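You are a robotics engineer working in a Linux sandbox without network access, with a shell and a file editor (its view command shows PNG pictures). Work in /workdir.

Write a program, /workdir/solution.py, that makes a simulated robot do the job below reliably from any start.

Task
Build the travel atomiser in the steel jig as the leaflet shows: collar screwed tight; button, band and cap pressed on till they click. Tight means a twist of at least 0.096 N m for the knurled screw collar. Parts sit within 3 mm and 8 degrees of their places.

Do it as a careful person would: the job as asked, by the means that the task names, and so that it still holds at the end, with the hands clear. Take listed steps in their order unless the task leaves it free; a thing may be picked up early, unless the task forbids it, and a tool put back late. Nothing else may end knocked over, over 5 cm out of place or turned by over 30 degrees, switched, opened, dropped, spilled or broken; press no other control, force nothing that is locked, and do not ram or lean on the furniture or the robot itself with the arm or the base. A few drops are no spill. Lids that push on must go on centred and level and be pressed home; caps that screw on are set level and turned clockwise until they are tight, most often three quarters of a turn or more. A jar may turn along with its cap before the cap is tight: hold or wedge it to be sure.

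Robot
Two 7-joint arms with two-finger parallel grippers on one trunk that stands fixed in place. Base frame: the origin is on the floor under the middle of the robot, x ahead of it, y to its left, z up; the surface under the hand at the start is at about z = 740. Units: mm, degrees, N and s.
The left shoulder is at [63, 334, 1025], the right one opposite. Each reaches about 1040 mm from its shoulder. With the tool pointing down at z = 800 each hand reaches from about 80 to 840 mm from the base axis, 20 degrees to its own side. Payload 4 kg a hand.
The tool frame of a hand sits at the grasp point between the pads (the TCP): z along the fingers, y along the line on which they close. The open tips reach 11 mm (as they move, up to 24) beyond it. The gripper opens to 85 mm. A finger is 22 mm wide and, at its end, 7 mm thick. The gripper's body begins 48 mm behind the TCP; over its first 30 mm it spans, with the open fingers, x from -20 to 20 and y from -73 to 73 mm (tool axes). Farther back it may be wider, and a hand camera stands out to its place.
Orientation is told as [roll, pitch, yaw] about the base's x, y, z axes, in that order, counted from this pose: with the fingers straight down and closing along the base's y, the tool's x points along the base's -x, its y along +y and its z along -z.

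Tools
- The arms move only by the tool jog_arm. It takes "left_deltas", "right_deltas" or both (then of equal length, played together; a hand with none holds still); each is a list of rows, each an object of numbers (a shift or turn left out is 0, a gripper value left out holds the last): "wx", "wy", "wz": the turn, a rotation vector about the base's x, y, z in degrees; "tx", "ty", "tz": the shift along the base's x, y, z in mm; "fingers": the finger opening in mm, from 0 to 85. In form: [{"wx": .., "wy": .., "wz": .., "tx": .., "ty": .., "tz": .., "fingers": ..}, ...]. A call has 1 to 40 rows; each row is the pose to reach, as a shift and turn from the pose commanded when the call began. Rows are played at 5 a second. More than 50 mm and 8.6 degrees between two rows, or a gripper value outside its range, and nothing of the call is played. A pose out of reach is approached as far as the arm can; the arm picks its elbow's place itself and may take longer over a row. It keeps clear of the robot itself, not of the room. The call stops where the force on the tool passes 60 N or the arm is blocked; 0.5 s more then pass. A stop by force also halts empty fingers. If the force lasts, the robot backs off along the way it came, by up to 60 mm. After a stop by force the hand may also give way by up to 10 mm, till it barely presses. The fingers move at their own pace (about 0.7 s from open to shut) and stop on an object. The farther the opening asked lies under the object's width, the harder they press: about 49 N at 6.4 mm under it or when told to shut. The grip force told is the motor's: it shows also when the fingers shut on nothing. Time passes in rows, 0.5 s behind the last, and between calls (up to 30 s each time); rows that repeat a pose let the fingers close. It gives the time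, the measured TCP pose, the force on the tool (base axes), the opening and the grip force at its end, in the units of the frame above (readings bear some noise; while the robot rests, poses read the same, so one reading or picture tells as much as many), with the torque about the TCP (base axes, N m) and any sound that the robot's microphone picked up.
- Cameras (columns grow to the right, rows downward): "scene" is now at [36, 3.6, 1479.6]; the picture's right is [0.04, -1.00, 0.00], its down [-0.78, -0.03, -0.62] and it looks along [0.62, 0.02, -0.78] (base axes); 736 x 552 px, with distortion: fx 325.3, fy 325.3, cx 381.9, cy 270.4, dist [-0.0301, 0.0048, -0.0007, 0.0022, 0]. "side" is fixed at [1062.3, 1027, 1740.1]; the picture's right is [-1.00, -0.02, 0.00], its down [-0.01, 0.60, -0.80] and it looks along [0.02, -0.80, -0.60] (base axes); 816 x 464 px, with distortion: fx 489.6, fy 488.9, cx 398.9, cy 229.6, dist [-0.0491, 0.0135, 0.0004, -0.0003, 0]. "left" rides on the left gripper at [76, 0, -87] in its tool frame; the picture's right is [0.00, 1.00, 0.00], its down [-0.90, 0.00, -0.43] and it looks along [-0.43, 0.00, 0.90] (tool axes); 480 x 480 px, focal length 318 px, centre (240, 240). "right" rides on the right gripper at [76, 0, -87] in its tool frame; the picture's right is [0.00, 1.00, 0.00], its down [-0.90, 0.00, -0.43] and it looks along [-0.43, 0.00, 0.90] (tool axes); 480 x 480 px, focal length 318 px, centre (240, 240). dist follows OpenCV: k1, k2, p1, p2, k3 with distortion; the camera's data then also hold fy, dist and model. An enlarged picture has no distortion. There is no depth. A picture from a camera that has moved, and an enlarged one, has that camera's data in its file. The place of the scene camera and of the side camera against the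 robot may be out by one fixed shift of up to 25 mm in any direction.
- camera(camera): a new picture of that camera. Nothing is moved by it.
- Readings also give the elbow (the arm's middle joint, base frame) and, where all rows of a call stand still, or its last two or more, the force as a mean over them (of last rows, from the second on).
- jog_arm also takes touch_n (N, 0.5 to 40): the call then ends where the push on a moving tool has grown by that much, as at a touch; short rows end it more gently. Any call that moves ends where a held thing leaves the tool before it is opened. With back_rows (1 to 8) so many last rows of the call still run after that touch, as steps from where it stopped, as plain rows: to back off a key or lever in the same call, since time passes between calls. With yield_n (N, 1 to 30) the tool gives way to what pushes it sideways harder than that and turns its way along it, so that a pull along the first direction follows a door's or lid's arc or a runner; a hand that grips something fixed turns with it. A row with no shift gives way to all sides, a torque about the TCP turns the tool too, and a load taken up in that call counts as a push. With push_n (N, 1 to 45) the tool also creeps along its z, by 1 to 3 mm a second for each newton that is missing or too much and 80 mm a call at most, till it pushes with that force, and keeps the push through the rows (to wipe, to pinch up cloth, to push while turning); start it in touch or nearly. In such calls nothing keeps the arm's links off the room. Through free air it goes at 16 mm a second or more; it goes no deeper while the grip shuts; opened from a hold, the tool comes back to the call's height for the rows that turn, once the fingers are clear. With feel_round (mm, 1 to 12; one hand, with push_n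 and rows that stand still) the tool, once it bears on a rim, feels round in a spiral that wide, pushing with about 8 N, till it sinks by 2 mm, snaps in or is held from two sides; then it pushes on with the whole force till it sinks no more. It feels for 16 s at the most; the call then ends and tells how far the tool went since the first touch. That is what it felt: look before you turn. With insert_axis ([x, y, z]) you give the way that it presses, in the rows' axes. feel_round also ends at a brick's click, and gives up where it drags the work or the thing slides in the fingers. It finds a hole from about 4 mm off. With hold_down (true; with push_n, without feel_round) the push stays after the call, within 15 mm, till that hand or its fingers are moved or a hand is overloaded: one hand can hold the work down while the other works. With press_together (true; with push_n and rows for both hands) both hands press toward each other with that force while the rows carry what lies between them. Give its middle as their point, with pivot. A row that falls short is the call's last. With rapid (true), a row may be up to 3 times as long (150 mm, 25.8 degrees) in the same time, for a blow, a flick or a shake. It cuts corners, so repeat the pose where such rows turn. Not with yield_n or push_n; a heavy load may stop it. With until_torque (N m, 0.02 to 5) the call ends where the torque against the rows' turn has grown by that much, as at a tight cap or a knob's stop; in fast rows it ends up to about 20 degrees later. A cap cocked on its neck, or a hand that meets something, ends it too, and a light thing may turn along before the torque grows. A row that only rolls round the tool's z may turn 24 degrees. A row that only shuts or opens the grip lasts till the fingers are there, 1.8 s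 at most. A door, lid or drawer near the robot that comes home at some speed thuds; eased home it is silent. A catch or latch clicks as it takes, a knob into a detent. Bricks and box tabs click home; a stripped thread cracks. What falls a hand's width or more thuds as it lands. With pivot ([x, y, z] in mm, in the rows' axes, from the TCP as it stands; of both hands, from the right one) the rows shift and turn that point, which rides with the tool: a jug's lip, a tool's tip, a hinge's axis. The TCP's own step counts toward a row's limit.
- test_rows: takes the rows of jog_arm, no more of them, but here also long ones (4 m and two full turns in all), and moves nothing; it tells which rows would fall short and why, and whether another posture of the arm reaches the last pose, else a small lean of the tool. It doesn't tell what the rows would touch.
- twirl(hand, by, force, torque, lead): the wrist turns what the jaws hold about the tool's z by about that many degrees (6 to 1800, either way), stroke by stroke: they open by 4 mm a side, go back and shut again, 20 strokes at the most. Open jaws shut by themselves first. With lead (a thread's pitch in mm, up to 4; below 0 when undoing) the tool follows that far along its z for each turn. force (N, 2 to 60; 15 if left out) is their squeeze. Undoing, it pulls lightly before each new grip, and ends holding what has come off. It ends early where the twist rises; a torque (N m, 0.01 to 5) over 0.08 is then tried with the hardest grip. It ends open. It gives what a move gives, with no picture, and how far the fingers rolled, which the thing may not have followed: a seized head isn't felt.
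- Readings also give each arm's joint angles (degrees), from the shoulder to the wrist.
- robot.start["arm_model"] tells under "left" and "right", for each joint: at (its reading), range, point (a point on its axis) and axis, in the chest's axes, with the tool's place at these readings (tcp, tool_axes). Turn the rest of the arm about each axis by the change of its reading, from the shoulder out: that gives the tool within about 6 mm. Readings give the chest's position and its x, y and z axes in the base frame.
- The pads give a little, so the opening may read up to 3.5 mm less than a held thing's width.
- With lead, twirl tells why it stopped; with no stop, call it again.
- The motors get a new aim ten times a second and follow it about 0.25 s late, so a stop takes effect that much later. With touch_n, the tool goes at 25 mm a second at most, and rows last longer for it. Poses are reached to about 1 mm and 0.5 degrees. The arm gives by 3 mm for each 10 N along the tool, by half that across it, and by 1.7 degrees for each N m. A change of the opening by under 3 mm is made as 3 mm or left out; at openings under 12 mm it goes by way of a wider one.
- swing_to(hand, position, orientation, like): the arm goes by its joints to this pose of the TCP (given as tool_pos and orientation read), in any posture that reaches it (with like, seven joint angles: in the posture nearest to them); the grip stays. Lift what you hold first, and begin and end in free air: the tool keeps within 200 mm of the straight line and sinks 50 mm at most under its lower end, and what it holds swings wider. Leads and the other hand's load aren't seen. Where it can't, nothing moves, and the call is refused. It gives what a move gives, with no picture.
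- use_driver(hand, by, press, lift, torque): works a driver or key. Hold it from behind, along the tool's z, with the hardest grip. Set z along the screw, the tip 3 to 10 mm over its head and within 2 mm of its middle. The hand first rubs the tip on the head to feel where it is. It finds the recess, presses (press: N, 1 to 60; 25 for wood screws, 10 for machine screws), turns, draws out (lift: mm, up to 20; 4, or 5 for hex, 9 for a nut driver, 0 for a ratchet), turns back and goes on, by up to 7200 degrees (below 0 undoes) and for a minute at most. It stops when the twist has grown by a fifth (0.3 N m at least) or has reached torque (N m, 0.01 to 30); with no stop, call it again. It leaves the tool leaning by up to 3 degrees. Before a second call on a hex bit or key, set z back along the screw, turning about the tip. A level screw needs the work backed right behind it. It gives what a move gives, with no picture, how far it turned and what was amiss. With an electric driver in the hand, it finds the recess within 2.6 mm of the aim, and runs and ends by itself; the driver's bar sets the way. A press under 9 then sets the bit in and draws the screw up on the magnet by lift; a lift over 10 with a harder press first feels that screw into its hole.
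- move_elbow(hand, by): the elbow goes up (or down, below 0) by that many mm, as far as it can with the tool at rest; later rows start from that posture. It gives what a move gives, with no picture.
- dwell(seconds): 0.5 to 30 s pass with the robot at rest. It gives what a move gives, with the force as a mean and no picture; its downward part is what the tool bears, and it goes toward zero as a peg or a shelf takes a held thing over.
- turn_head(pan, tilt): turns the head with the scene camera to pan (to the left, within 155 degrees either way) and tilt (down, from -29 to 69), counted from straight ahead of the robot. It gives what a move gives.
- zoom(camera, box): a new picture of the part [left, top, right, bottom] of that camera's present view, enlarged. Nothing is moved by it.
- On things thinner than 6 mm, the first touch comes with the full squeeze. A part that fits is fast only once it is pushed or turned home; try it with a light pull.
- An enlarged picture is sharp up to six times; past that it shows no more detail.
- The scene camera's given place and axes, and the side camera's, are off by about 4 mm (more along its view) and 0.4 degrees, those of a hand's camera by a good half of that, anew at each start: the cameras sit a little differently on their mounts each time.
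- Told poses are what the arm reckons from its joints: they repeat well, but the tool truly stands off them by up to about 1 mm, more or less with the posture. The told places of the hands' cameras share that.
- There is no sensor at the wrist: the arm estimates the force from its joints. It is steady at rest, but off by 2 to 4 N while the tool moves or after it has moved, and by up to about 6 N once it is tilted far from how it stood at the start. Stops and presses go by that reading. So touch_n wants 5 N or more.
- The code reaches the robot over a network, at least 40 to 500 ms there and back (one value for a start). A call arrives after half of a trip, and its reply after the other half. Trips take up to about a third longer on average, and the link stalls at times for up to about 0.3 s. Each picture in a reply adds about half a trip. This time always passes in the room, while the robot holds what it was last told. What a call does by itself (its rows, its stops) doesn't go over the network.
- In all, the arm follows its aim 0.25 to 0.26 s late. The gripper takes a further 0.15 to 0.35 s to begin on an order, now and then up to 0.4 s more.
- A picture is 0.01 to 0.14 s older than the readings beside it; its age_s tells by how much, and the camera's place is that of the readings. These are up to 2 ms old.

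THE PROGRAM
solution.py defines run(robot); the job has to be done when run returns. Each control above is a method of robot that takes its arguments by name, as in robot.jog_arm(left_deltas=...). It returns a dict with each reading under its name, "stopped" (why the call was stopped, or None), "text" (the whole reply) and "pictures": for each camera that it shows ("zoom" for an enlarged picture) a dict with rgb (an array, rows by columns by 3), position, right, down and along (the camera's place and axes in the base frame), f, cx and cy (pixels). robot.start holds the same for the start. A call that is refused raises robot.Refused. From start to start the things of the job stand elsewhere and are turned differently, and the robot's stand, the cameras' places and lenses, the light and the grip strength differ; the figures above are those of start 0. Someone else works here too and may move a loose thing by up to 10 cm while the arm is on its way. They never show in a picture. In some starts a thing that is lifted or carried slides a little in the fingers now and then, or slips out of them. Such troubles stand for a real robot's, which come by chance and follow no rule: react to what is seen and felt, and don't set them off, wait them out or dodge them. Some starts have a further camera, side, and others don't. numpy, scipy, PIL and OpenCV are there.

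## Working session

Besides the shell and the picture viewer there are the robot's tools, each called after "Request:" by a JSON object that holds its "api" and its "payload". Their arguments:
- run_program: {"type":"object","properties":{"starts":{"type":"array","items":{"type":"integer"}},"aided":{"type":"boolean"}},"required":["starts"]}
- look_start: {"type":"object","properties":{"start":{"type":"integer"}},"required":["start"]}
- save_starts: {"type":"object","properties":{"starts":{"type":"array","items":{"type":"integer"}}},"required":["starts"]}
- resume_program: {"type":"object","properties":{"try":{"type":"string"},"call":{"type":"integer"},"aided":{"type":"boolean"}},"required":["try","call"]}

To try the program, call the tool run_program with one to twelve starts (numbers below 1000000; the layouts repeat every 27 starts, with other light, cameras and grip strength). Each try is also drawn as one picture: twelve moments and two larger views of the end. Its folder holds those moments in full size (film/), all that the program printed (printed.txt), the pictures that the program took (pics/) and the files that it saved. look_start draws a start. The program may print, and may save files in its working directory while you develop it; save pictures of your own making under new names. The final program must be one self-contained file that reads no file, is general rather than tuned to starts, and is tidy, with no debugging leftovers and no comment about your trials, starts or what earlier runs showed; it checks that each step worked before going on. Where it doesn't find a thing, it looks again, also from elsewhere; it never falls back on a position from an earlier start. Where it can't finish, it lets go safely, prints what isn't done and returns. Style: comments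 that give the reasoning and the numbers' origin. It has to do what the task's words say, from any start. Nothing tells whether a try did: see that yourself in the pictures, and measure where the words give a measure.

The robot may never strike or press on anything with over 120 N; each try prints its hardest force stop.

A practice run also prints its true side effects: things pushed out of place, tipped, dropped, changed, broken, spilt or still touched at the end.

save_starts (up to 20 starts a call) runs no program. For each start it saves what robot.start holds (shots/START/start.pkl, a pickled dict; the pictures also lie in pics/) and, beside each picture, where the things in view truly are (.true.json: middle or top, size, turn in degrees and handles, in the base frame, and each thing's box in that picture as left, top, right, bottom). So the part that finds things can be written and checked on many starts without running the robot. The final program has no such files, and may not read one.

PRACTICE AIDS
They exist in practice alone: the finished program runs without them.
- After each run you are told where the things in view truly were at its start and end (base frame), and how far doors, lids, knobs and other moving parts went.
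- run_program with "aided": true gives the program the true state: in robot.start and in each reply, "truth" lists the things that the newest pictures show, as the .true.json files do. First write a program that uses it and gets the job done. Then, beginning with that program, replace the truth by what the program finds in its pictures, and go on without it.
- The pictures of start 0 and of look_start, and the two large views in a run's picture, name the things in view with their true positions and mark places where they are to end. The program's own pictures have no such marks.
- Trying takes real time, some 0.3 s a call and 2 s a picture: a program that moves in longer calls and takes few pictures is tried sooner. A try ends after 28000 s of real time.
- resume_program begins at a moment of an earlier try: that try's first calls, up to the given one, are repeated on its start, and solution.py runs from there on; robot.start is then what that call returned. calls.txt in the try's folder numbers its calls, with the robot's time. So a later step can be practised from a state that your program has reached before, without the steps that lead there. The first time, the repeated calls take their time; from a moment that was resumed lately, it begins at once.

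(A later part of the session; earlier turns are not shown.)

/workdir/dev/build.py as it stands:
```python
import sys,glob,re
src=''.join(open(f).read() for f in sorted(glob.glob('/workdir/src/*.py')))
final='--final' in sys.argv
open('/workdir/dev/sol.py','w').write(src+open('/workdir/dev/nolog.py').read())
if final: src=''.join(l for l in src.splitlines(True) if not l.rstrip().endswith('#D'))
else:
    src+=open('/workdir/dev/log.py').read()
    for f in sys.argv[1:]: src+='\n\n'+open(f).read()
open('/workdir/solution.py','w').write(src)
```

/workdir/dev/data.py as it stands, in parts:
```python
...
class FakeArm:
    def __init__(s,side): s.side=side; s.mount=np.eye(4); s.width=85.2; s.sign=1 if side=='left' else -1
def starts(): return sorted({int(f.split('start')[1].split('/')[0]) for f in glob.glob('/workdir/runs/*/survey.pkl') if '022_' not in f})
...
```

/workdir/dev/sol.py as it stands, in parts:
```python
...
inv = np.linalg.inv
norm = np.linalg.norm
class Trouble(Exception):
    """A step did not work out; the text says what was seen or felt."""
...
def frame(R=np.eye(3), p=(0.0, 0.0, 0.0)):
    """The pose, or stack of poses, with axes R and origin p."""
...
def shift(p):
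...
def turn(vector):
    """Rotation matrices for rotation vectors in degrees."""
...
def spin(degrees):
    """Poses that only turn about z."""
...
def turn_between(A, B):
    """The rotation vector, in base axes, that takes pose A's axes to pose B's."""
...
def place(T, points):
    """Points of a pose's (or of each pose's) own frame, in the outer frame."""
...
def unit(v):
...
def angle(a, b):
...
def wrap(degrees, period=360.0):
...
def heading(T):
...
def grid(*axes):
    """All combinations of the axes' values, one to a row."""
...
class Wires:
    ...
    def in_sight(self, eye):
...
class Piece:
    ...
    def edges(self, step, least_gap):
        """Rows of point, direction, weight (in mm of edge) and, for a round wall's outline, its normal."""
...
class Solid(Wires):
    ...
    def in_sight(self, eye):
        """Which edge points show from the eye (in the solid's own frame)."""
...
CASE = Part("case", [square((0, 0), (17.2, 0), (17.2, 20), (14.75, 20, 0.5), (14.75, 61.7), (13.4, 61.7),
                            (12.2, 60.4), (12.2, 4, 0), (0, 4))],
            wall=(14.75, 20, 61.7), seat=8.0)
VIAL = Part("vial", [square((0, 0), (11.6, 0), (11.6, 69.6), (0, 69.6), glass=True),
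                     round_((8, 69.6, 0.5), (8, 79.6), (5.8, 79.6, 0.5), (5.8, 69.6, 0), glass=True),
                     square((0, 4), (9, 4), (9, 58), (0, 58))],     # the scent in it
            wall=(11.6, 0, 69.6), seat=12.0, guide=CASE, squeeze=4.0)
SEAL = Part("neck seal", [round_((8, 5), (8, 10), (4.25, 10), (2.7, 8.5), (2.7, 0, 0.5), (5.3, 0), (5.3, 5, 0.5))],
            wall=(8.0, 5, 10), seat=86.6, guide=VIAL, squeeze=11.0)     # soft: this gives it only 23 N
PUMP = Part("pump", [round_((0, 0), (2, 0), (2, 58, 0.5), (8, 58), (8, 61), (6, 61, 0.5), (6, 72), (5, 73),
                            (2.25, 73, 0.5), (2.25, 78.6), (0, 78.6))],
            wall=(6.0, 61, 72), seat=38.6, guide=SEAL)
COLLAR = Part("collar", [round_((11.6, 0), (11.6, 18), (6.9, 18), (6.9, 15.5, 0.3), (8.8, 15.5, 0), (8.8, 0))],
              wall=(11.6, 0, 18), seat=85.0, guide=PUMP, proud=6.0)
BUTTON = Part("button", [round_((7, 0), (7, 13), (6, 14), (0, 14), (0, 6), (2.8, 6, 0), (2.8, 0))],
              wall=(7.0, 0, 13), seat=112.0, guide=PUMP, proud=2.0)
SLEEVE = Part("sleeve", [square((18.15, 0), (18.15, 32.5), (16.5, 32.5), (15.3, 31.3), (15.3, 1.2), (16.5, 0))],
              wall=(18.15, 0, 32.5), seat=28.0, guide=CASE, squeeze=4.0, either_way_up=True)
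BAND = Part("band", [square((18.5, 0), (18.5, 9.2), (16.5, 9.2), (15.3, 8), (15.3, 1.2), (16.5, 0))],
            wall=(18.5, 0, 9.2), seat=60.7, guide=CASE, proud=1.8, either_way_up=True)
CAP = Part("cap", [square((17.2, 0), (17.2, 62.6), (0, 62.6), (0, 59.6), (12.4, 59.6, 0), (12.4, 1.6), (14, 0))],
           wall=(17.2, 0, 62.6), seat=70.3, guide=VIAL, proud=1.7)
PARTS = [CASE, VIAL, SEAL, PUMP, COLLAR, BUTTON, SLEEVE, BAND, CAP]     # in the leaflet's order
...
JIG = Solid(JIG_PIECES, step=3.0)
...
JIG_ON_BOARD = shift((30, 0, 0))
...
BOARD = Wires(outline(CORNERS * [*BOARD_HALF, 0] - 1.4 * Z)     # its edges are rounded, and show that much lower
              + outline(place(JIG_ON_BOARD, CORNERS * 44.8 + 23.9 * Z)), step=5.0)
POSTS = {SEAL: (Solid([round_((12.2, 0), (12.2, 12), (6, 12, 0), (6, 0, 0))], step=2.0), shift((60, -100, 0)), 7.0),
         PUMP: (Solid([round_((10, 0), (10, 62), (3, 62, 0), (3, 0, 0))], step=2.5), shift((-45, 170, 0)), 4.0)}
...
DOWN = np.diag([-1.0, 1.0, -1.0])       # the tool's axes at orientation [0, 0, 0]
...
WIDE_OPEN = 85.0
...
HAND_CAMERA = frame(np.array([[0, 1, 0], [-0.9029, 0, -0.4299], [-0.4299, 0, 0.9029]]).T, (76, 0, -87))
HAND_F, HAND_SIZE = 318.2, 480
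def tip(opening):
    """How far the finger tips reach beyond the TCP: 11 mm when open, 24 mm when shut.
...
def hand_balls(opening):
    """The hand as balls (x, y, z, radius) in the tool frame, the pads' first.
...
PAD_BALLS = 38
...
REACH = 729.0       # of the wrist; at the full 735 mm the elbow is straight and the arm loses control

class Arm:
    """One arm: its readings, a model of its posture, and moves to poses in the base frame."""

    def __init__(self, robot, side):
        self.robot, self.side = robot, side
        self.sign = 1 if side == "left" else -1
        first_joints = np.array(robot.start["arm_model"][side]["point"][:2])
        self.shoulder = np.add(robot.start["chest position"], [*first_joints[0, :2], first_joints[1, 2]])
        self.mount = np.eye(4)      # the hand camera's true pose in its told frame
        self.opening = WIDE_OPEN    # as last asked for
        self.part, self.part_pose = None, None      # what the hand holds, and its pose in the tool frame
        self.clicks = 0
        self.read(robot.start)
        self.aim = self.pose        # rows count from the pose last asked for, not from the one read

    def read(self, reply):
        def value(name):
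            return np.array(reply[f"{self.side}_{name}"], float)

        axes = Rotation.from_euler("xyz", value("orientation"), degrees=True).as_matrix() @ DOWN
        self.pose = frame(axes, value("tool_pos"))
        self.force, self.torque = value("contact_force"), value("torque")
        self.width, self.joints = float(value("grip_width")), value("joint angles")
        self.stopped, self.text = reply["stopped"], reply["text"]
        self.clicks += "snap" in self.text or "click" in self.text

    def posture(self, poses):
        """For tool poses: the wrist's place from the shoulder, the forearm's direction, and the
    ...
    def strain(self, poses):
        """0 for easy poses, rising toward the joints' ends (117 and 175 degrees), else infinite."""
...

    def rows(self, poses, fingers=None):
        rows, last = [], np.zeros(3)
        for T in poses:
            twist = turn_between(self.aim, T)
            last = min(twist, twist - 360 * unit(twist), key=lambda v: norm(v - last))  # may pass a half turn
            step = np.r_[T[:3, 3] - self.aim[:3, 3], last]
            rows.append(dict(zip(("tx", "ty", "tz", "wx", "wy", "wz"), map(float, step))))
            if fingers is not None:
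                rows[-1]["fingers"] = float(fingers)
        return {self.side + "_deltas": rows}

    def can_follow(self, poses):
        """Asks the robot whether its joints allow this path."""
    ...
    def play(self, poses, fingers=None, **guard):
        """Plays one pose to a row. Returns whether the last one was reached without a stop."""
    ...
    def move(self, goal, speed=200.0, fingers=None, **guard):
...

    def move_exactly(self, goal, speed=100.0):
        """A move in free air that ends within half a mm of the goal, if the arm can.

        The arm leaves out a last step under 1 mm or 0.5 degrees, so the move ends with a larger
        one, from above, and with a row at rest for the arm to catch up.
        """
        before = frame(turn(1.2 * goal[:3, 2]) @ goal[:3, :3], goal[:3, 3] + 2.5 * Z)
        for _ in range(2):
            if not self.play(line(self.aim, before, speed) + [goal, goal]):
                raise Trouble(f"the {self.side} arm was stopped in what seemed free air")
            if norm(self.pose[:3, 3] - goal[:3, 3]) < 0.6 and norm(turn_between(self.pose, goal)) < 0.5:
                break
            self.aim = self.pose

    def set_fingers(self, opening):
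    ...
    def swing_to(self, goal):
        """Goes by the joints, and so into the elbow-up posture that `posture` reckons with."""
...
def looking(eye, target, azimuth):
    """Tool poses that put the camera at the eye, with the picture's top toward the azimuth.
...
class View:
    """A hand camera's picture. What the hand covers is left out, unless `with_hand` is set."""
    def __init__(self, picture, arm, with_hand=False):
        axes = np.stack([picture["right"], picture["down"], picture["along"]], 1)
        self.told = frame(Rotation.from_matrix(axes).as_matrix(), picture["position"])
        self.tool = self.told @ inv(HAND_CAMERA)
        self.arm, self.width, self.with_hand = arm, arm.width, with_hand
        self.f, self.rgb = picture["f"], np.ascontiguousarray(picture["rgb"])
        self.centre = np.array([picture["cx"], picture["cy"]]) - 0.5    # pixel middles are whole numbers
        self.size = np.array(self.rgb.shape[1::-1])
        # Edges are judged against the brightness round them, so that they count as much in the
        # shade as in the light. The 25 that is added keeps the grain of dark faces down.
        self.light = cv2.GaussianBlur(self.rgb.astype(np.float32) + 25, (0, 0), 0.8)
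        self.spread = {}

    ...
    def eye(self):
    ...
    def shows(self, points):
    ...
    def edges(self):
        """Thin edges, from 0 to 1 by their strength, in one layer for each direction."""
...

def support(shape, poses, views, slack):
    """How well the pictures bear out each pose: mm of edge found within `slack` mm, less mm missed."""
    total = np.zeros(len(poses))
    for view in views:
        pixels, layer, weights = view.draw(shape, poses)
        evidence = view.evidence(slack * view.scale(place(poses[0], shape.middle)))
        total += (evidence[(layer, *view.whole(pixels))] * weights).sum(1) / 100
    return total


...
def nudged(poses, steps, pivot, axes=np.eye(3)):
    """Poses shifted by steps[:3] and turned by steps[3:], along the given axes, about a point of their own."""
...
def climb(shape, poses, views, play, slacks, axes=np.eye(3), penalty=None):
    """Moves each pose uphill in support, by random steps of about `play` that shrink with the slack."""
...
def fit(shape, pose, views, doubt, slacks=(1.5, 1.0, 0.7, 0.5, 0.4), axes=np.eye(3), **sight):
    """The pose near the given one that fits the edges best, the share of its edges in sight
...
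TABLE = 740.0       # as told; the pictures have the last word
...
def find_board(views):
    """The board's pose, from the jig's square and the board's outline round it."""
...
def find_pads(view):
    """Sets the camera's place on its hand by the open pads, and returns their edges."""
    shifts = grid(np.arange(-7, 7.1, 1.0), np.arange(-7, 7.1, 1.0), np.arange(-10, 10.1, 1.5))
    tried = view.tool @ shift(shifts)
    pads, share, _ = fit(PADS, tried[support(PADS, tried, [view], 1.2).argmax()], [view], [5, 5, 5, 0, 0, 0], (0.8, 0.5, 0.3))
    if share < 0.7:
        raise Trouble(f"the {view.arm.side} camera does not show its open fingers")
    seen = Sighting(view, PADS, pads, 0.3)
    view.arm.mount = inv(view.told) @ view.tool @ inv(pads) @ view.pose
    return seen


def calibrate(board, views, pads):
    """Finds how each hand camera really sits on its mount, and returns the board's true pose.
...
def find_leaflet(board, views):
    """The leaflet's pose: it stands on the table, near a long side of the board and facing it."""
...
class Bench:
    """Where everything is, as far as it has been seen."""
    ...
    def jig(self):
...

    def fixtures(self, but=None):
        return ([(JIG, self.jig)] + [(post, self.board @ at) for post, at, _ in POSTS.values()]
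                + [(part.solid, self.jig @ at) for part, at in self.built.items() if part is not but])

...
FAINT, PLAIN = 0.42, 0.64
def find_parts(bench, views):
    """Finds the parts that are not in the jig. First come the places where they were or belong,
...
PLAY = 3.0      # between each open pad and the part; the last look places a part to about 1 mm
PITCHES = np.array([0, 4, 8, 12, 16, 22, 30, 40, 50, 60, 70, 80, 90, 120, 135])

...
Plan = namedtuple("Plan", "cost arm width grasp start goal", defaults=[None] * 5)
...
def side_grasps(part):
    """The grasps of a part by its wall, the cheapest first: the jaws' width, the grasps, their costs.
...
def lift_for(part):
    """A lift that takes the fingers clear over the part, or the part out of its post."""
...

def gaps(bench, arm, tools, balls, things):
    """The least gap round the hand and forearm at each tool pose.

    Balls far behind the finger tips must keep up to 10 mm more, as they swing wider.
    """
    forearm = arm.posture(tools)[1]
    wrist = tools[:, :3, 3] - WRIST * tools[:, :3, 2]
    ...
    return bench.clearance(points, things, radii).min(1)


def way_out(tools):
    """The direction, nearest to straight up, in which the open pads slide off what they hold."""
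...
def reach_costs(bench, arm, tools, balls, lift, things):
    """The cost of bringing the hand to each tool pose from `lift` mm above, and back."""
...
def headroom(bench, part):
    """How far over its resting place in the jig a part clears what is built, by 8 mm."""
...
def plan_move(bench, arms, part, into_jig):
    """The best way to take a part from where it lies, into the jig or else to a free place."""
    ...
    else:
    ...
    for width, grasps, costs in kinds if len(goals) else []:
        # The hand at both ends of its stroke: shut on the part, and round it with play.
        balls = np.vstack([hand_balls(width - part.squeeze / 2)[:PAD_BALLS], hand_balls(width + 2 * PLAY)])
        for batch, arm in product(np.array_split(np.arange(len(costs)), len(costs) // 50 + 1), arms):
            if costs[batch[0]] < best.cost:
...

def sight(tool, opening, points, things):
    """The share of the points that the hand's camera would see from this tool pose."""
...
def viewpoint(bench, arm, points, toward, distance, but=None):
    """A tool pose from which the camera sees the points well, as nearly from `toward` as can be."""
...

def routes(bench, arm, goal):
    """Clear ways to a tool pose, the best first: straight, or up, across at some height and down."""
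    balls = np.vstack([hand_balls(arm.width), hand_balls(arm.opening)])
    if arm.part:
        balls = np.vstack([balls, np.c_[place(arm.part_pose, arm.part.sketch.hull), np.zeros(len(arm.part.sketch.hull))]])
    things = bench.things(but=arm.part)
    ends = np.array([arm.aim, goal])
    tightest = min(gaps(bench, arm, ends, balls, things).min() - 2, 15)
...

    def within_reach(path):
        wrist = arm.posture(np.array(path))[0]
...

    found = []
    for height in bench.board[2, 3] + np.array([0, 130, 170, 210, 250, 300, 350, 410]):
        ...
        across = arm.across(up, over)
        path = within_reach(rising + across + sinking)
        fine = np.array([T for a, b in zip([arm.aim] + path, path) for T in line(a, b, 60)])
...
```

```bash
cd /workdir; python - <<'E'
s=open('src/c_arm.py').read()
s=s.replace("""        self.mount = np.eye(4)      # the hand camera's true pose in its told frame
""","""        self.mount = np.eye(4)      # the hand camera's true pose in its told frame
""")
s=s.replace("""        self.aim = self.pose        # rows count from the pose last asked for, not from the one read
""","""        self.aim = self.pose        # rows count from the pose last asked for, not from the one read
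        self.camera = inv(self.pose) @ camera_pose(robot.start["pictures"][side])   # as told, in the tool frame
""")
s=s.replace("""class Arm:
""",'''def camera_pose(picture):
    axes = np.stack([picture["right"], picture["down"], picture["along"]], 1)
    return frame(Rotation.from_matrix(axes).as_matrix(), picture["position"])


class Arm:
''')
s=s.replace("""        self.clicks += "snap" in self.text or "click" in self.text
""","""        self.clicks += any(line.startswith("heard") and ("snap" in line or "click" in line)
                           for line in self.text.splitlines())
""")
s=s.replace('''    def rows(self, poses, fingers=None):
''','''    def within_reach(self, path, limit=REACH - 8):
        """The path, drawn level toward the shoulder wherever the wrist would be too far out."""
        wrist = self.posture(np.array(path))[0]
        level = wrist * [1, 1, 0]
        excess = np.maximum(norm(level, axis=1) - np.sqrt(np.maximum(limit ** 2 - wrist[:, 2] ** 2, 0)), 0)
        return list(shift(-unit(level) * excess[:, None]) @ path)

    def rows(self, poses, fingers=None):
''')
s=s.replace('''    def move_exactly(self, goal, speed=100.0):''','''    def move_exactly(self, goal, speed=100.0, fingers=None):''')
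s=s.replace("line(self.aim, before, speed) + [goal, goal]):","line(self.aim, before, speed) + [goal, goal], fingers):")
open('src/c_arm.py','w').write(s)

s=open('src/d_views.py').read()
s=s.replace('''        axes = np.stack([picture["right"], picture["down"], picture["along"]], 1)
        self.told = frame(Rotation.from_matrix(axes).as_matrix(), picture["position"])
        self.tool = self.told @ inv(HAND_CAMERA)
''','''        self.told = camera_pose(picture)
        self.tool = self.told @ inv(arm.camera)
''')
s=s.replace('''def support(shape, poses, views, slack):''','''def look(arm, middle=None, radius=0.0, with_hand=False):
    """A new picture of the hand's camera, enlarged to the given ball if there is one."""
    if middle is None:
        picture = arm.robot.camera(camera=arm.side)["pictures"][arm.side]
    else:
        x, y, depth = place(inv(arm.pose @ arm.camera @ arm.mount), middle)
        half = np.clip(HAND_F * radius / max(depth, 1), HAND_SIZE / 12, HAND_SIZE / 2)     # sharp up to six times
        pixel = np.clip(HAND_SIZE / 2 + HAND_F * np.array([x, y]) / max(depth, 1), half, HAND_SIZE - half)
        picture = arm.robot.zoom(camera=arm.side, box=[*map(float, pixel - half), *map(float, pixel + half)])["pictures"]["zoom"]
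    return View(picture, arm, with_hand)


def support(shape, poses, views, slack):''')
open('src/d_views.py','w').write(s)

s=open('src/f_plan.py').read()
a=s.index('    def within_reach(path):'); b=s.index('    found = []')
s=s[:a]+s[b:]
s=s.replace("path = within_reach(rising + across + sinking)","path = arm.within_reach(rising + across + sinking, limit)")
s=s.replace('''    balls = np.vstack([hand_balls(arm.width), hand_balls(arm.opening)])
    if arm.part:
        balls = np.vstack([balls, np.c_[place(arm.part_pose, arm.part.sketch.hull), np.zeros(len(arm.part.sketch.hull))]])
    things = bench.things(but=arm.part)
''','''    balls, things = loaded_hand(arm), bench.things(but=arm.part)
''')
s=s.replace('''def gaps(bench''','''def jaws(width, squeeze):
    """The hand's balls at both ends of its stroke: shut on a part, and round it with play."""
    return np.vstack([hand_balls(width - squeeze / 2)[:PAD_BALLS], hand_balls(width + 2 * PLAY)])


def loaded_hand(arm):
    """The balls of the hand as it is now, with what it holds."""
    if not arm.part:
        return hand_balls(arm.width)
    hull = place(arm.part_pose, arm.part.sketch.hull)
    return np.vstack([hand_balls(arm.width), np.c_[hull, np.zeros(len(hull))]])


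def gaps(bench''',1)
s=s.replace('''        # The hand at both ends of its stroke: shut on the part, and round it with play.
        balls = np.vstack([hand_balls(width - part.squeeze / 2)[:PAD_BALLS], hand_balls(width + 2 * PLAY)])
''','''        balls = jaws(width, part.squeeze)
''')
s=s.replace('''def sight(tool''','''def plan_press(bench, arms, part):
    """The best way to press on a part's top with the finger tips: shut on a closed top, or
    else on both sides of its ring. The tool leans where the arm would not reach otherwise."""
    opening = 2 * CASE.solid.pieces[0].profile[3, 0] + 2 if part.either_way_up else 0.0
    leans = PITCHES[PITCHES <= 30]
    leans = np.union1d(leans, -leans)
    axes = DOWN @ turn(np.outer(leans, Y))
    # A tip is flat for 7 mm on either side; a leaning one bears on the lower end of that flat.
    bearing = np.outer(7 * np.sign(-axes[:, 2, 0].round(6)), X) + tip(opening) * Z
    grasps = frame(axes, part.solid.top * Z - (axes @ bearing[..., None])[..., 0])
    at, plans = bench.jig @ bench.built[part], []
    spins = spin(np.arange(0, 360, 90 if opening else 15))
    for arm in arms:
        tools = at @ spins[:, None] @ grasps
        cost = reach_costs(bench, arm, shift(3 * Z) @ tools, hand_balls(opening), headroom(bench, part) + 25,
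                           bench.things(but=part)) + (leans / 20) ** 2
        best = np.unravel_index(cost.argmin(), cost.shape)
        plans.append(Plan(cost[best], arm, opening, inv(at) @ tools[best]))
    return min(plans, key=lambda plan: plan.cost)


def plan_stroke(bench, arms):
    """The best grasp of the collar from which the hand can turn it clockwise by a whole stroke."""
    width, grasps, costs = side_grasps(COLLAR)
    grasps, costs, plans = grasps[:200], costs[:200], []
    at = bench.jig @ shift([*bench.built[COLLAR][:2, 3], COLLAR.seat])
    for arm in arms:
        each = np.max([reach_costs(bench, arm, shift(up * Z) @ at @ COLLAR.spins @ grasps[:, None], jaws(width, COLLAR.squeeze),
                                   lift_for(COLLAR), bench.things(but=COLLAR)) for up in (0, COLLAR.proud)], 0)
        cost = np.max([np.roll(each, k, 1) for k in range(STROKE // 15 + 1)], 0) + costs[:, None]
        grasp, start = np.unravel_index(cost.argmin(), cost.shape)
        plans.append(Plan(cost[grasp, start], arm, width, grasps[grasp], COLLAR.spins[start]))
    return min(plans, key=lambda plan: plan.cost)


def sight(tool''',1)
s=s.replace('''def routes(bench''','''def lookout(bench, arm, tool):
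    """A tool pose near the given one from which the camera sees past the held part to its guide."""
    guide, at = bench.guide_of(arm.part)
    rim = place(at, guide.hull[guide.hull[:, 2] > guide.top - 12])
    aside = np.vstack([np.zeros(3)] + [far * spin(np.arange(0, 360, 30))[:, :3, 0] for far in (25, 40, 55)])
    tools = shift(aside) @ tool
    cost = 0.1 * arm.strain(tools) + norm(aside, axis=1) / 200
    cost[gaps(bench, arm, tools, loaded_hand(arm), bench.things(but=arm.part)) < 5] = np.inf
    cost -= [sight(T, arm.width, rim, [(arm.part.solid, T @ arm.part_pose)]) for T in tools]
    return tools[cost.argmin()]


def routes(bench''',1)
s=s.replace("PITCHES = np.array","STROKE = 105    # degrees; a tool that leans to reach the collar cannot go much farther round it\nPITCHES = np.array",1)
open('src/f_plan.py','w').write(s)

s=open('src/e_bench.py').read()
s=s.replace('''    def fixtures(self, but=None):''','''    def guide_of(self, part):
        """The solid that the part must be centred on, and its pose."""
        return (part.guide.solid, self.jig @ self.built[part.guide]) if part.guide else (JIG, self.jig)

    def resting_pose(self, part, like):
        """The part on its guide and not yet pressed or screwed home, turned as nearly `like` a pose as fits."""
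        at = self.guide_of(part)[1]
        yaw = heading(like) + (wrap(heading(at) - heading(like), 90) if part.solid.square else 0)
        return frame(turn(yaw * Z), (*at[:2, 3], self.jig[2, 3] + part.seat + part.proud))

    def fixtures(self, but=None):''')
open('src/e_bench.py','w').write(s)

s=open('dev/data.py').read()
s=s.replace("s.mount=np.eye(4);","s.mount=np.eye(4); s.camera=HAND_CAMERA;")
open('dev/data.py','w').write(s)
E
cat > src/g_job.py <<'E'


# ---------------------------------------------------------------------------------------------
# The job
# ---------------------------------------------------------------------------------------------

HIGH = 1130.0       # a TCP this high is over the leaflet, whatever the hand holds
TOUCH = 8.0         # N; twice what the force reading is off by on the move
MOST_PUSH = 52.0    # N; a click takes up to 45, and the robot stops at 60
TIGHT = 0.15        # N m; half as much again as is asked, for the reading's error
PATIENCE = 7        # mishaps with one part before the job is given up


class Job:
    def __init__(self, robot):
        self.robot = robot
        self.arms = [Arm(robot, side) for side in ("left", "right")]
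        self.bench = None
        self.done = []      # the parts that are home, and were seen to be
        self.surveys = 0

    # ----- Getting about -----

    def withdraw(self, arm, goal):
        """Goes straight up and then, by the joints, to a pose high over the table."""
        up = shift(max(HIGH - arm.aim[2, 3], 0) * Z) @ arm.aim
        if not arm.play(arm.within_reach(line(arm.aim, up, 150))) and arm.pose[2, 3] < HIGH - 60:
            raise Trouble(f"the {arm.side} arm cannot rise")
        arm.swing_to(goal)

    def follow_route(self, arm, goal, fingers):
        for path in routes(self.bench, arm, goal)[:3]:
            if arm.can_follow(path):
                if not arm.play(path + [goal], fingers):
                    raise Trouble(f"the {arm.side} arm was stopped on its way")
                return True
        return False

    def park(self, arm):
        goal = frame(turn(140 * arm.sign * Z) @ DOWN, (430, 560 * arm.sign, HIGH + 20))
        if norm(arm.pose[:3, 3] - goal[:3, 3]) > 20 and not (self.bench and self.follow_route(arm, goal, None)):
            self.withdraw(arm, goal)

    def travel(self, arm, goal, fingers=None):
        """Takes one hand to a pose in free air, with the other out of its way. The fingers
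        close to the given opening as it sets out, but open to it only once it is there."""
        self.park(self.arms[self.arms[0] is arm])
        narrower = fingers if fingers is not None and fingers < arm.opening else None
        if not self.follow_route(arm, goal, narrower):
            log("   no route", arm.side, arm.joints, arm.posture(arm.aim)[2:], arm.posture(goal)[2:])  #D
            self.withdraw(arm, arm.within_reach([shift(max(HIGH - goal[2, 3], 0) * Z) @ goal], REACH - 30)[0])
            if not self.follow_route(arm, goal, narrower):
                raise Trouble(f"the {arm.side} arm finds no way to where it is needed")
        arm.move_exactly(goal, fingers=fingers)

    def feel_to(self, arm, goal):
        """Goes slowly to the goal until something is in the way, and returns how far short it fell."""
        way = unit(goal[:3, 3] - arm.aim[:3, 3])
        arm.move(goal, 25, touch_n=TOUCH)
        return (goal[:3, 3] - arm.pose[:3, 3]) @ way

    def nearest_arm(self, point):
        return min(self.arms, key=lambda arm: norm(point - arm.shoulder))

    # ----- Finding things -----

    def get_bearings(self):
        """Finds the board and the leaflet from high above, and the cameras' true places on the hands."""
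        views, pads = [], {}
        for x, y, azimuth in ((600, 170, 0), (520, 230, 25), (660, 150, -25)):
            for arm in self.arms:
                side = np.array([1, arm.sign, 1])
                self.withdraw(arm, looking(side * (x, y, 1250), side * (640, 170, TABLE), azimuth * arm.sign))
                arm.set_fingers(WIDE_OPEN)
                views.append(look(arm))
                if arm not in pads and (seen := find_pads(look(arm, with_hand=True))):
                    pads[arm] = seen
            board, board_support = find_board(views)
            leaflet, leaflet_support = find_leaflet(board, views)
            log("bearings", board_support, leaflet_support, len(pads), board[:3, 3], heading(board))  #D
            # In a pair of pictures the true board gets 900 mm of support and more, the leaflet 450.
            if len(pads) == 2 and board_support > 300 * len(views) and leaflet_support > 120 * len(views):
                break
        else:
            raise Trouble("the board with the jig and the leaflet were not found")
        self.bench = Bench(board, leaflet)
        views += self.tour()
        self.bench.board = calibrate(board, views, list(pads.values()))
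        self.bench.leaflet, _ = find_leaflet(self.bench.board, views)
        log("board", self.bench.board[:3, 3], heading(self.bench.board), [a.mount[:3, 3] for a in self.arms])  #D
        find_parts(self.bench, views)
        show_parts(self.bench, views)  #D

    def tour(self):
        """Pictures of each half of the board, and of the table round it, from three sides.
        Each further tour looks from other sides, and every third one farther out."""
        views, out = [], 150 + 40 * (self.surveys % 3)
        for arm in self.arms:
            half = arm.sign * np.sign(self.bench.board[1, 1])
            points = place(self.bench.board, grid([-160, -35, 90], half * (out + np.array([-150, 0, 150])), [0]))
            for azimuth in np.array([100, 0, -100]) * arm.sign + 50 * self.surveys:
                self.travel(arm, viewpoint(self.bench, arm, points, Z + 0.36 * spin(azimuth)[:3, 0], 200 + out), WIDE_OPEN)
                views.append(look(arm))
        self.surveys += 1
        return views

    def survey(self):
        """Looks the whole bench over again, since something is not where it was thought to be."""
        bench, views = self.bench, self.tour()
        board, share, _ = fit(BOARD, bench.board, views, [3, 3, 0, 0, 0, 1], (3.0, 2.0, 1.0, 0.6))
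        log("survey: board", share, board[:3, 3] - bench.board[:3, 3])  #D
        if share < 0.3:
            board = fit(BOARD, find_board(views)[0], views, [3, 3, 3, 0, 0, 1], (3.0, 2.0, 1.0, 0.6)).pose
        bench.board = board
        bench.leaflet, _ = find_leaflet(board, views)
        find_parts(bench, views)
        show_parts(bench, views)  #D

    def close_views(self, arm, part, pose):
        """Two enlarged pictures of a part from opposite sides; of one that lies, toward its two ends."""
        middle, axis = place(pose, part.solid.middle), pose[:3, 2]
        level = unit(axis * [1, 1, 0] if abs(axis[2]) < 0.8 else np.cross(Z, middle - arm.shoulder))
        views = []
        for side in sorted((level, -level), key=lambda side: -side @ (arm.pose @ HAND_CAMERA)[:3, 3]):
            self.travel(arm, viewpoint(self.bench, arm, place(pose, part.sketch.hull), Z + 0.7 * side, 190, part), WIDE_OPEN)
            views.append(look(arm, middle, max(part.solid.radius + 15, 42)))
        return views

    def examine(self, arm, part):
        """Makes sure of a loose part from close by: that it is there, exactly where, and which way up."""
        bench, pose = self.bench, self.bench.loose[part]
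        views, others = self.close_views(arm, part, pose), bench.things(but=part)
        guesses = [pose] if part.either_way_up else [pose, pose @ part.upside_down]
        guesses += list(climb(part.sketch, np.array(guesses), views, [2, 2, 2, 4, 4, 4], (2.0, 1.2))[0])
        fits = [fit(part.solid, guess, views, [3, 3, 3, 6, 6, 6], others=others) for guess in guesses]
        seen = max(fits, key=lambda seen: seen.share)
        log("   examine", [round(f.share, 2) for f in fits], "moved", place(seen.pose, part.solid.middle) - place(pose, part.solid.middle), "tilt %.1f" % angle(seen.pose[:3, 2], Z), off(part, seen.pose))  #D
        keep("examine_" + part.name, views, [(part.solid, seen.pose)])  #D
        if seen.share < FAINT:
            bench.mistaken.append((part, bench.loose.pop(part)))
            raise Trouble(f"the {part.name} is not where it was seen")
        bench.loose[part] = seen.pose
        for other, at in bench.loose.items():
            if other is not part and views[0].shows(place(at, other.solid.middle)):
                seen = fit(other.solid, at, views, [2, 2, 2, 3, 3, 3], others=bench.things(but=other))
                if seen.share > PLAIN and seen.in_sight > 150:
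                    bench.loose[other] = seen.pose

    def measure_stack(self, arm, upto):
        """Measures the jig and the parts in it up to the given one, from where the hand is now,
        so that what the arm is off by in this posture drops out."""
        bench = self.bench
        view = look(arm, place(bench.jig, (bench.stack_top + JIG.top) / 2 * Z), 70)
        held = [(arm.part.solid, arm.pose @ arm.part_pose)] if arm.part else []
        seen = fit(JIG, bench.jig, [view], [2, 2, 0.3, 0, 0, 1.5], others=bench.things()[1:] + held)
        log("   jig %.2f %.0f" % seen[1:], seen.pose[:3, 3] - bench.jig[:3, 3], "%.1f" % wrap(heading(seen.pose) - heading(bench.jig)))  #D
        if seen.share > 0.35 and seen.in_sight > 100:
            bench.board = seen.pose @ inv(JIG_ON_BOARD)
        for part in list(bench.built)[:PARTS.index(upto) + 1] if upto else []:
            # A part has 0.7 mm and 2.5 degrees of play on its guide.
            expected = bench.jig @ bench.built[part]
            guide = bench.guide_of(part)[1]
            expected[:2, 3] = (expected[:2, 3] + guide[:2, 3]) / 2
            seen = fit(part.solid, expected, [view], [0.6, 0.6, 0.3, 0.3, 0.3, 2.0], (1.0, 0.7, 0.5, 0.4),
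                       others=bench.fixtures(but=part) + held)
            bench.built[part] = inv(bench.jig) @ (seen.pose if seen.share > 0.35 else expected)
            log("      %s %.2f %.0f" % (part.name, *seen[1:]), bench.built[part][:3, 3] - part.seat * Z, "%.1f" % wrap(heading(bench.built[part]), 90))  #D
        keep("stack", [view], bench.fixtures())  #D

    def measure_held(self, arm):
        """Measures how the part sits in the fingers. It can shift along the pads and turn
        about the line between them, but hardly in any other way."""
        part, tool = arm.part, arm.pose
        view = look(arm, place(tool @ arm.part_pose, part.solid.middle), max(part.solid.radius + 10, 28), with_hand=True)
        tool = view.tool
        squashed = np.diag([1, min((arm.width + 2.5) / part.width, 1) if part is SEAL else 1, 1, 1])
        expected, others = tool @ squashed @ arm.part_pose, self.bench.fixtures(but=part)
        seen = fit(part.solid, expected, [view], [2, 0.3, 2, 1, 5, 1], axes=tool[:3, :3], others=others)
        first = seen  #D
        if seen.share < PLAIN:
            slid = nudged(expected, grid(np.arange(-14, 15, 2), [0], np.arange(-8, 21, 2), [0], np.arange(-40, 41, 5), [0]),
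                          part.solid.middle, tool[:3, :3])
            slid = slid[np.argsort(-support(part.sketch, slid, [view], 1.5))[:6]]
            fits = [fit(part.solid, pose, [view], [2, 0.3, 2, 1, 5, 1], axes=tool[:3, :3], others=others) for pose in slid]
            seen = max(fits + [seen._replace(share=seen.share + 0.08)], key=lambda seen: seen.share)
        pose = inv(tool @ squashed) @ seen.pose
        pose = frame(Rotation.from_matrix(pose[:3, :3]).as_matrix(), pose[:3, 3])
        log("   held %.2f %.2f %.0f" % (first.share, *seen[1:]), place(pose, part.solid.middle) - place(arm.part_pose, part.solid.middle), turn_between(arm.part_pose, pose), "w", arm.width, off(part, tool @ pose))  #D
        keep("held_" + part.name, [view], [(part.solid, seen.pose)])  #D
        if seen.share > 0.3:
            arm.part_pose = pose

    # ----- Moving parts -----

    def take(self, part, plan):
        arm, bench = plan.arm, self.bench
        tool = plan.start @ plan.grasp
        lift = shift(lift_for(part) * way_out(tool))
        self.travel(arm, lift @ tool, plan.width + 2 * PLAY)
        view = look(arm, place(plan.start, part.solid.middle), max(part.solid.radius + 15, 42))
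        seen = fit(part.solid, plan.start, [view], [1, 1, 0.4, 0.7, 0.7, 1.5], (1.0, 0.7, 0.5, 0.4), others=bench.things(but=part))
        log("   hover %.2f %.0f" % seen[1:], place(seen.pose, part.solid.middle) - place(plan.start, part.solid.middle))  #D
        keep("hover_" + part.name, [view], [(part.solid, seen.pose)])  #D
        if seen.in_sight > 40:
            if seen.share < 0.3:
                raise Trouble(f"the {part.name} is no longer where it was")
            tool = seen.pose @ plan.grasp
        short = self.feel_to(arm, tool)
        if arm.stopped and short < 2.5:     # the tips found the ground a little early
            tool = shift((short + 1) * way_out(tool)) @ tool
            arm.move_exactly(tool)
        elif arm.stopped:
            arm.move(lift @ tool, 100)
            raise Trouble(f"the fingers met something {short:.0f} mm short of the {part.name}")
        arm.set_fingers(plan.width - part.squeeze)
        log("   grip short %.1f w %.1f" % (short, arm.width), arm.force)  #D
        if not arm.opening + 0.8 < arm.width < plan.width + 2:
            width = arm.width
            self.let_go(arm, plan.width, lift)
            raise Trouble(f"the fingers closed to {width:.0f} mm, which is not the {part.name}'s width")
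        arm.part, arm.part_pose = part, inv(plan.grasp)
        bench.loose[part] = plan.start
        if not arm.move(lift @ tool, 25, touch_n=20):
            raise Trouble(f"the {part.name} does not come free")

    def let_go(self, arm, width, lift):
        arm.part = None
        arm.set_fingers(width + 2 * PLAY)
        arm.move(lift @ arm.aim, 100)

    def set_down(self, arm, width, goal):
        """Sets the held part down at a pose, by touch, and lets go of it."""
        part, tool = arm.part, goal @ inv(arm.part_pose)
        lift = shift(lift_for(part) * way_out(tool))
        self.travel(arm, lift @ tool)
        self.measure_held(arm)
        tool = goal @ inv(arm.part_pose)
        arm.move_exactly(lift @ tool)
        short = self.feel_to(arm, shift(-2 * way_out(tool)) @ tool)
        log("   set down short %.1f" % short, arm.force)  #D
        self.bench.loose[part] = goal
        self.let_go(arm, width, lift)

    def move_aside(self, part):
        """Moves a part to a free place, standing if it can. Returns whether there was a way."""
        plan = plan_move(self.bench, self.arms, part, into_jig=False)
        show_plan(part, plan, "aside")  #D
        if plan.arm is None or not np.isfinite(plan.cost):
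            return False
        self.take(part, plan)
        self.set_down(plan.arm, plan.width, plan.goal)
        return True

    def fetch(self, part):
        """Takes the part up in a grasp that suits the jig. If it lies too badly for that, it is
        first set down better, and if it is hemmed in, its neighbour is moved."""
        bench = self.bench
        for moves in range(4):
            if part not in bench.loose:
                raise Trouble(f"the {part.name} was not found")
            middle = place(bench.loose[part], part.solid.middle)
            arm = plan_move(bench, self.arms, part, into_jig=True).arm or self.nearest_arm(middle)
            self.examine(arm, part)
            plan = plan_move(bench, self.arms, part, into_jig=True)
            show_plan(part, plan, "jig")  #D
            # Beyond a cost of 4 the joints are near their ends, or the pads have little hold.
            if plan.cost > 4 + 4 * moves and self.move_aside(part):
                continue
            if np.isfinite(plan.cost):
                self.take(part, plan)
                return plan
            for other in sorted(set(bench.loose) - {part, *POSTS}, key=lambda other: norm(bench.loose[other][:3, 3] - middle))[:2]:
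                self.examine(self.nearest_arm(middle), other)
                if self.move_aside(other):
                    break
        raise Trouble(f"there is no way to take hold of the {part.name}")

    def set_in(self, part, plan):
        """Lowers the held part onto its guide. Where it catches, it tries a little to each side."""
        arm, bench = plan.arm, self.bench
        above = shift(headroom(bench, part) * Z)
        self.travel(arm, lookout(bench, arm, shift(10 * Z) @ above @ plan.goal @ inv(arm.part_pose)))
        self.measure_stack(arm, part.guide)
        self.measure_held(arm)
        goal = bench.resting_pose(part, plan.goal)
        if not np.isfinite(reach_costs(bench, arm, shift(1.5 * Z) @ goal @ inv(arm.part_pose)[None], hand_balls(arm.width),
                                       headroom(bench, part), bench.things(but=part))[0]):
            raise Trouble(f"the {part.name} has shifted too far in the fingers")
        arm.move_exactly(above @ goal @ inv(arm.part_pose))
        bench.loose.pop(part, None)
        bench.built[part] = inv(bench.jig) @ goal       # should it slip now, it will most likely fall in
        for x, y, yaw in NUDGES:
            tool = goal @ shift((x, y, 0)) @ spin(yaw * part.solid.square) @ inv(arm.part_pose)
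            if x or y:
                arm.move_exactly(shift((arm.pose[2, 3] + 2 - tool[2, 3]) * Z) @ tool, 25)
            short = self.feel_to(arm, shift(-1.5 * Z) @ tool) - 1.5
            log("   in short %.1f" % short, (x, y, yaw), arm.force, "w", arm.width, off(part))  #D
            if short > 1.5:
                self.measure_held(arm)
                short = (arm.pose @ arm.part_pose)[2, 3] - goal[2, 3]
            if short <= 1.5:
                self.let_go(arm, plan.width, shift(max(headroom(bench, part) + 10, lift_for(part)) * Z))
                return
        arm.move(above @ goal @ inv(arm.part_pose), 25)
        raise Trouble(f"the {part.name} does not go in; it stops {short:.0f} mm short")

    # ----- Making parts fast -----

    def press_home(self, part):
        """Presses on the part until it clicks. Returns whether it did."""
        bench, plan = self.bench, plan_press(self.bench, self.arms, part)
        show_plan(part, plan, "press")  #D
        if not np.isfinite(plan.cost):
            raise Trouble(f"no hand can press on the {part.name}")
        arm, lift = plan.arm, shift((bench.stack_top - bench.built[part][2, 3] - part.solid.top + 30) * Z)
        self.travel(arm, lift @ bench.jig @ bench.built[part] @ plan.grasp, plan.width)
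        self.measure_stack(arm, part)
        tool = bench.jig @ bench.built[part] @ plan.grasp
        arm.move_exactly(lift @ tool)
        clicks, unloaded = arm.clicks, arm.force
        short = self.feel_to(arm, shift(-2 * Z) @ tool)
        # The arm gives about 1 mm to a newton along the push, and skews sideways as it does,
        # by 1 mm to 5 N. So the push grows in steps, and each step takes out the side force.
        while arm.clicks == clicks and short < 6 and (force := arm.force - unloaded)[2] < MOST_PUSH - 3:
            log("      press", force, "z %.1f" % (arm.pose[2, 3] - tool[2, 3]), (arm.pose[:2, 3] - tool[:2, 3]))  #D
            step = shift([*np.clip(force[:2] / 7, -1.5, 1.5), -3]) @ arm.aim
            if arm.pose[2, 3] < tool[2, 3] - 8 or not arm.play([step, step]):
                break
        log("   pressed short %.1f" % short, arm.force - unloaded, arm.clicks - clicks, off(part))  #D
        arm.move(lift @ tool, 60)
        return arm.clicks > clicks

    def screw_tight(self):
        """Turns the collar clockwise, stroke by stroke, until it takes the twist asked for.

        The tool turns about the collar's axis, not its own, as it may have to lean. A light grip
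        slips before the thread can strip. The twist is the change of the torque reading as the
        fingers open, since the reading itself drifts by as much as is to be measured.
        """
        bench, plan = self.bench, plan_stroke(self.bench, self.arms)
        show_plan(COLLAR, plan, "screw")  #D
        if not np.isfinite(plan.cost):
            raise Trouble("no hand can turn the collar")
        arm, lift = plan.arm, shift(lift_for(COLLAR) * Z)

        def tool(degrees, height):
            return bench.jig @ shift([*bench.built[COLLAR][:2, 3], height]) @ plan.start @ spin(-degrees) @ plan.grasp

        def torque():
            lever = arm.pose[:3, 3] - place(bench.jig @ bench.built[COLLAR], np.zeros(3))
            return (arm.torque + np.cross(lever / 1000, arm.force))[2]

        height = np.clip(bench.built[COLLAR][2, 3], COLLAR.seat, COLLAR.seat + COLLAR.proud)
        self.travel(arm, lift @ tool(0, height), plan.width + 2 * PLAY)
        self.measure_stack(arm, COLLAR)
        if self.feel_to(arm, tool(0, height)) > 2.5:
            arm.move(lift @ tool(0, height), 60)
            raise Trouble("the fingers met something on their way to the collar")
        sinking, squeeze, twists = THREAD_PITCH * STROKE / 360, 2.5, [0.0]
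        shares = np.linspace(0, 1, STROKE // 8 + 1)
        for stroke in range(20):
            lower = max(height - sinking, COLLAR.seat)
            turning = [tool(s * STROKE, height + s * (lower - height) - 1) for s in shares]
            turned_well = arm.play([turning[0], *turning, turning[-1], turning[-1]], plan.width - squeeze)
            loaded, height, width = torque(), lower, arm.width
            force = arm.force  #D
            arm.set_fingers(plan.width + 2 * PLAY)
            twists.append(loaded - torque())
            log("      stroke %d twist %.3f (%.3f) w %.1f sq %.1f" % (stroke, twists[-1], loaded, width, squeeze), force - arm.force, off(COLLAR))  #D
            if not turned_well or width < plan.width - squeeze + 0.3 or min(twists[-2:]) > TIGHT:
                break
            if height == COLLAR.seat and twists[-1] < 1.2 * TIGHT:      # the pads slip too soon
                squeeze = min(squeeze + 1, COLLAR.squeeze)
            arm.play([tool(s * STROKE, height) for s in shares[::-1]] + [tool(0, height)])
        tight = min(twists[-2:]) > TIGHT
        if tight:       # the twist has taken the parts to the end of their play; turn them back to its middle
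            arm.set_fingers(plan.width - squeeze)
            arm.move(tool(STROKE - 5, height), 20)
        bench.built[COLLAR][2, 3] = height
        self.let_go(arm, plan.width, lift)
        return tight

    def height_over_seat(self, part):
        """How high over its seat the part is seen to sit in the jig; None if it is not seen there."""
        bench = self.bench
        expected = bench.jig @ bench.built[part]
        arm = max(self.arms, key=lambda arm: -norm(arm.pose[:3, 3] - expected[:3, 3]))
        views, others = self.close_views(arm, part, expected), bench.fixtures(but=part)
        fits = [fit(part.solid, shift(up * Z) @ expected, views, [1, 1, 2, 1.5, 1.5, 3], others=others) for up in (0, -2.5, 2.5, 5)]
        seen = max(fits, key=lambda seen: seen.share)
        at = inv(bench.jig) @ seen.pose
        log("   check", [round(f.share, 2) for f in fits], "%.0f" % seen.in_sight, at[:3, 3] - part.seat * Z, "tilt %.1f yaw %.1f" % (angle(at[:3, 2], Z), wrap(heading(at), 90)), off(part, seen.pose))  #D
        keep("check_" + part.name, views, [(part.solid, seen.pose)])  #D
        if seen.share < FAINT or norm(at[:2, 3]) > 4:
            return None
        bench.built[part] = at
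        return at[2, 3] - part.seat

    # ----- The whole -----

    def fit_part(self, part):
        """Brings one part home, from whatever state it is in."""
        bench, clicks = self.bench, sum(arm.clicks for arm in self.arms)
        if part not in bench.built:
            self.set_in(part, self.fetch(part))
        fast = sum(arm.clicks for arm in self.arms) > clicks
        if part is COLLAR:
            fast = self.screw_tight()
        elif part.proud and not fast:
            fast = self.press_home(part)
        high = self.height_over_seat(part)
        if high is None:
            bench.loose[part] = bench.jig @ bench.built.pop(part)
            raise Trouble(f"the {part.name} is not in its place")
        if high > 2 or (part.proud and not fast):
            raise Trouble(f"the {part.name} is not home; it sits {high:.1f} mm over its seat")
        self.done.append(part)

    def put_back(self):
        """Whatever a hand still holds goes back to where it came from."""
        for arm in self.arms:
            if arm.part:
                self.bench.built.pop(arm.part, None)
                self.set_down(arm, arm.width + 3, arm.origin)

    def work(self):
        self.get_bearings()
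        for part in PARTS:
            for mishaps in range(PATIENCE):
                log("==", part.name, mishaps, clock(self))  #D
                try:
                    if mishaps:
                        self.put_back()
                        if part not in self.bench.built:
                            self.survey()
                    self.fit_part(part)
                    break
                except (Trouble, self.robot.Refused) as trouble:
                    print(f"At the {part.name}: {trouble}.")
            else:
                raise Trouble(f"the {part.name} could not be fitted")


# Shifts (mm) and turns (degrees) to try where a part catches. The lead-ins are 1.2 mm wide or more.
NUDGES = [(0, 0, 0), (1.2, 0, 0), (-1.2, 0, 0), (0, 1.2, 2.5), (0, -1.2, -2.5),
          (1.6, 1.6, 0), (-1.6, -1.6, 0), (-1.6, 1.6, -2.5), (1.6, -1.6, 2.5)]
THREAD_PITCH = 2.0


def run(robot):
    job = Job(robot)
    try:
        job.work()
    except (Trouble, robot.Refused) as trouble:
        print(f"Stopped: {trouble}.")
    for arm in job.arms:
        job.park(arm)
    missing = [part.name for part in PARTS if part not in job.done]
    print(f"Not done: {', '.join(missing)}." if missing else "The atomiser is built.")
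E
python - <<'E'
s=open('/workdir/src/g_job.py').read()
s=s.replace("""        arm.part, arm.part_pose = part, inv(plan.grasp)
        bench.loose[part] = plan.start
""","""        arm.part, arm.part_pose, arm.origin = part, inv(plan.grasp), plan.start
""")
open('/workdir/src/g_job.py','w').write(s)
s=open('/workdir/src/c_arm.py').read()
s=s.replace("""        self.part, self.part_pose = None, None      # what the hand holds, and its pose in the tool frame
""","""        self.part = None            # what the hand holds,
        self.part_pose = None       # its pose in the tool frame,
        self.origin = None          # and the pose that it was taken from
""")
open('/workdir/src/c_arm.py','w').write(s)
s=open('/workdir/src/e_bench.py').read()
s=s.replace('''    """Sets the camera's place on its hand by the open pads, and returns their edges."""''','''    """Sets the camera's place on its hand by the open pads, and returns their edges if they show."""''')
s=s.replace('''        raise Trouble(f"the {view.arm.side} camera does not show its open fingers")
''','''        return None
''')
open('/workdir/src/e_bench.py','w').write(s)
E
cat > dev/log.py <<'E'


import os, time, traceback, pickle
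np.set_printoptions(precision=1, suppress=True, linewidth=200)
_KEY = {'case': CASE, 'vial': VIAL, 'seal': SEAL, 'pump': PUMP, 'collar': COLLAR, 'button': BUTTON, 'sleeve': SLEEVE, 'band': BAND, 'cap': CAP}
_LOG = open('log.txt', 'w'); _S = {'n': 0, 'truth': {}, 'calls': 0, 't': 0, 't0': time.time(), 'views': []}
_print = print
def log(*a): _print(*a, file=_LOG, flush=True)
def print(*a): _print(*a); log('!!', *a)
def clock(job): return 'call %d t %.0f real %.0f' % (_S['calls'], _S['t'], time.time() - _S['t0'])
def off(part, pose=None):
    t = _S['truth'].get(part.name.split()[-1])
    if not t: return ''
    if pose is None: return 'TRUE %s %s tilt %s' % (t['centre'][:2], t['foot_top_z'], t['tilt'])
    return 'ERR %s tilt %s' % (place(pose, part.solid.middle) - t['centre'], t['tilt'])
def _overlay(v, items):
    im = v.rgb[:, :, ::-1].copy()
    for k, (shape, T) in enumerate(items):
        vis = shape.in_sight(place(inv(T), v.eye))
        for u in v.pixel(place(T, shape.points[vis])):
            if abs(u).max() < 5000: cv2.circle(im, tuple(np.round(u * 8).astype(int).tolist()), 6, [(255, 255, 0), (255, 0, 255), (0, 0, 255), (255, 0, 0)][k % 4], -1, cv2.LINE_AA, 3)
    return im
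def keep(name, views, items):
    for v in views:
        _S['n'] += 1; tag = 'k%03d_%s' % (_S['n'], name.replace(' ', '_'))
        cv2.imwrite(tag + '.jpg', _overlay(v, items))
        _S['views'].append(dict(tag=tag, call=getattr(v, 'call', None), told=v.told, f=v.f, centre=v.centre, side=v.arm.side, mount=v.arm.mount, camera=v.arm.camera, width=v.width, with_hand=v.with_hand,
                                png=cv2.imencode('.png', v.rgb)[1], poses=[T for _, T in items]))
def show_parts(bench, views):
    log('parts', ' | '.join('%s %s t%.0f %s' % (p.name, place(T, p.solid.middle).round(), angle(T[:3, 2], Z), off(p, T)) for p, T in bench.loose.items()), 'MISSING', [p.name for p in PARTS if p not in bench.loose and p not in bench.built])
    keep('survey', views, bench.things())
def show_plan(part, plan, tag):
    log('   plan', tag, part.name, '%.1f' % plan.cost, *([] if plan.arm is None else [plan.arm.side, 'w %.0f pitch %.0f' % (plan.width, angle(plan.grasp[:3, 2], -Z)), plan.grasp[:3, 3]]))
class Spy:
    def __init__(s, r):
        s.r = r; s.start = dict(r.start); s.Refused = r.Refused; s.note(r.start)
    def note(s, rep, name=''):
        for t in rep.get('truth', []) or []: _S['truth'][t['name'].split()[-1]] = t
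        _S['t'] = rep.get('t', _S['t'])
        known = ('t:', 'left_', 'right_', 'chest', 'head')
        extra = [l[:170] for l in rep['text'].split('\n') if not l.startswith(known)]
        if extra and (name in ('jog_arm', 'swing_to') or 'fall short' in rep['text']): log('      > %d' % _S['calls'], name, extra)
        return rep
    def __getattr__(s, n):
        f = getattr(s.r, n)
        def call(*a, **k):
            _S['calls'] += 1
            return s.note(f(*a, **k), n)
        return call
_look = look
def look(arm, *a, **k):
    v = _look(arm, *a, **k); v.call = _S['calls']; d = inv(arm.pose) @ v.tool
    if norm(d[:3, 3]) > 0.45: log('      camera off', d[:3, 3], turn_between(np.eye(4), d))
    return v
_run = run
def run(robot):
    try: _run(Spy(robot))
    except Exception: log(traceback.format_exc()); _print('CRASH', traceback.format_exc()[-400:])
    log('end', clock(None)); pickle.dump(_S['views'], open('views.pkl', 'wb'))
E
cat > dev/nolog.py <<'E'

def log(*a): pass
def keep(*a,**k): pass
def off(*a): return ''
show_parts=show_plan=clock=log
E
python dev/build.py && python -c "import solution" && rm -f log.txt; python -m pyflakes dev/sol.py 2>&1 | head
```

```text
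python3.13: No module named pyflakes
```

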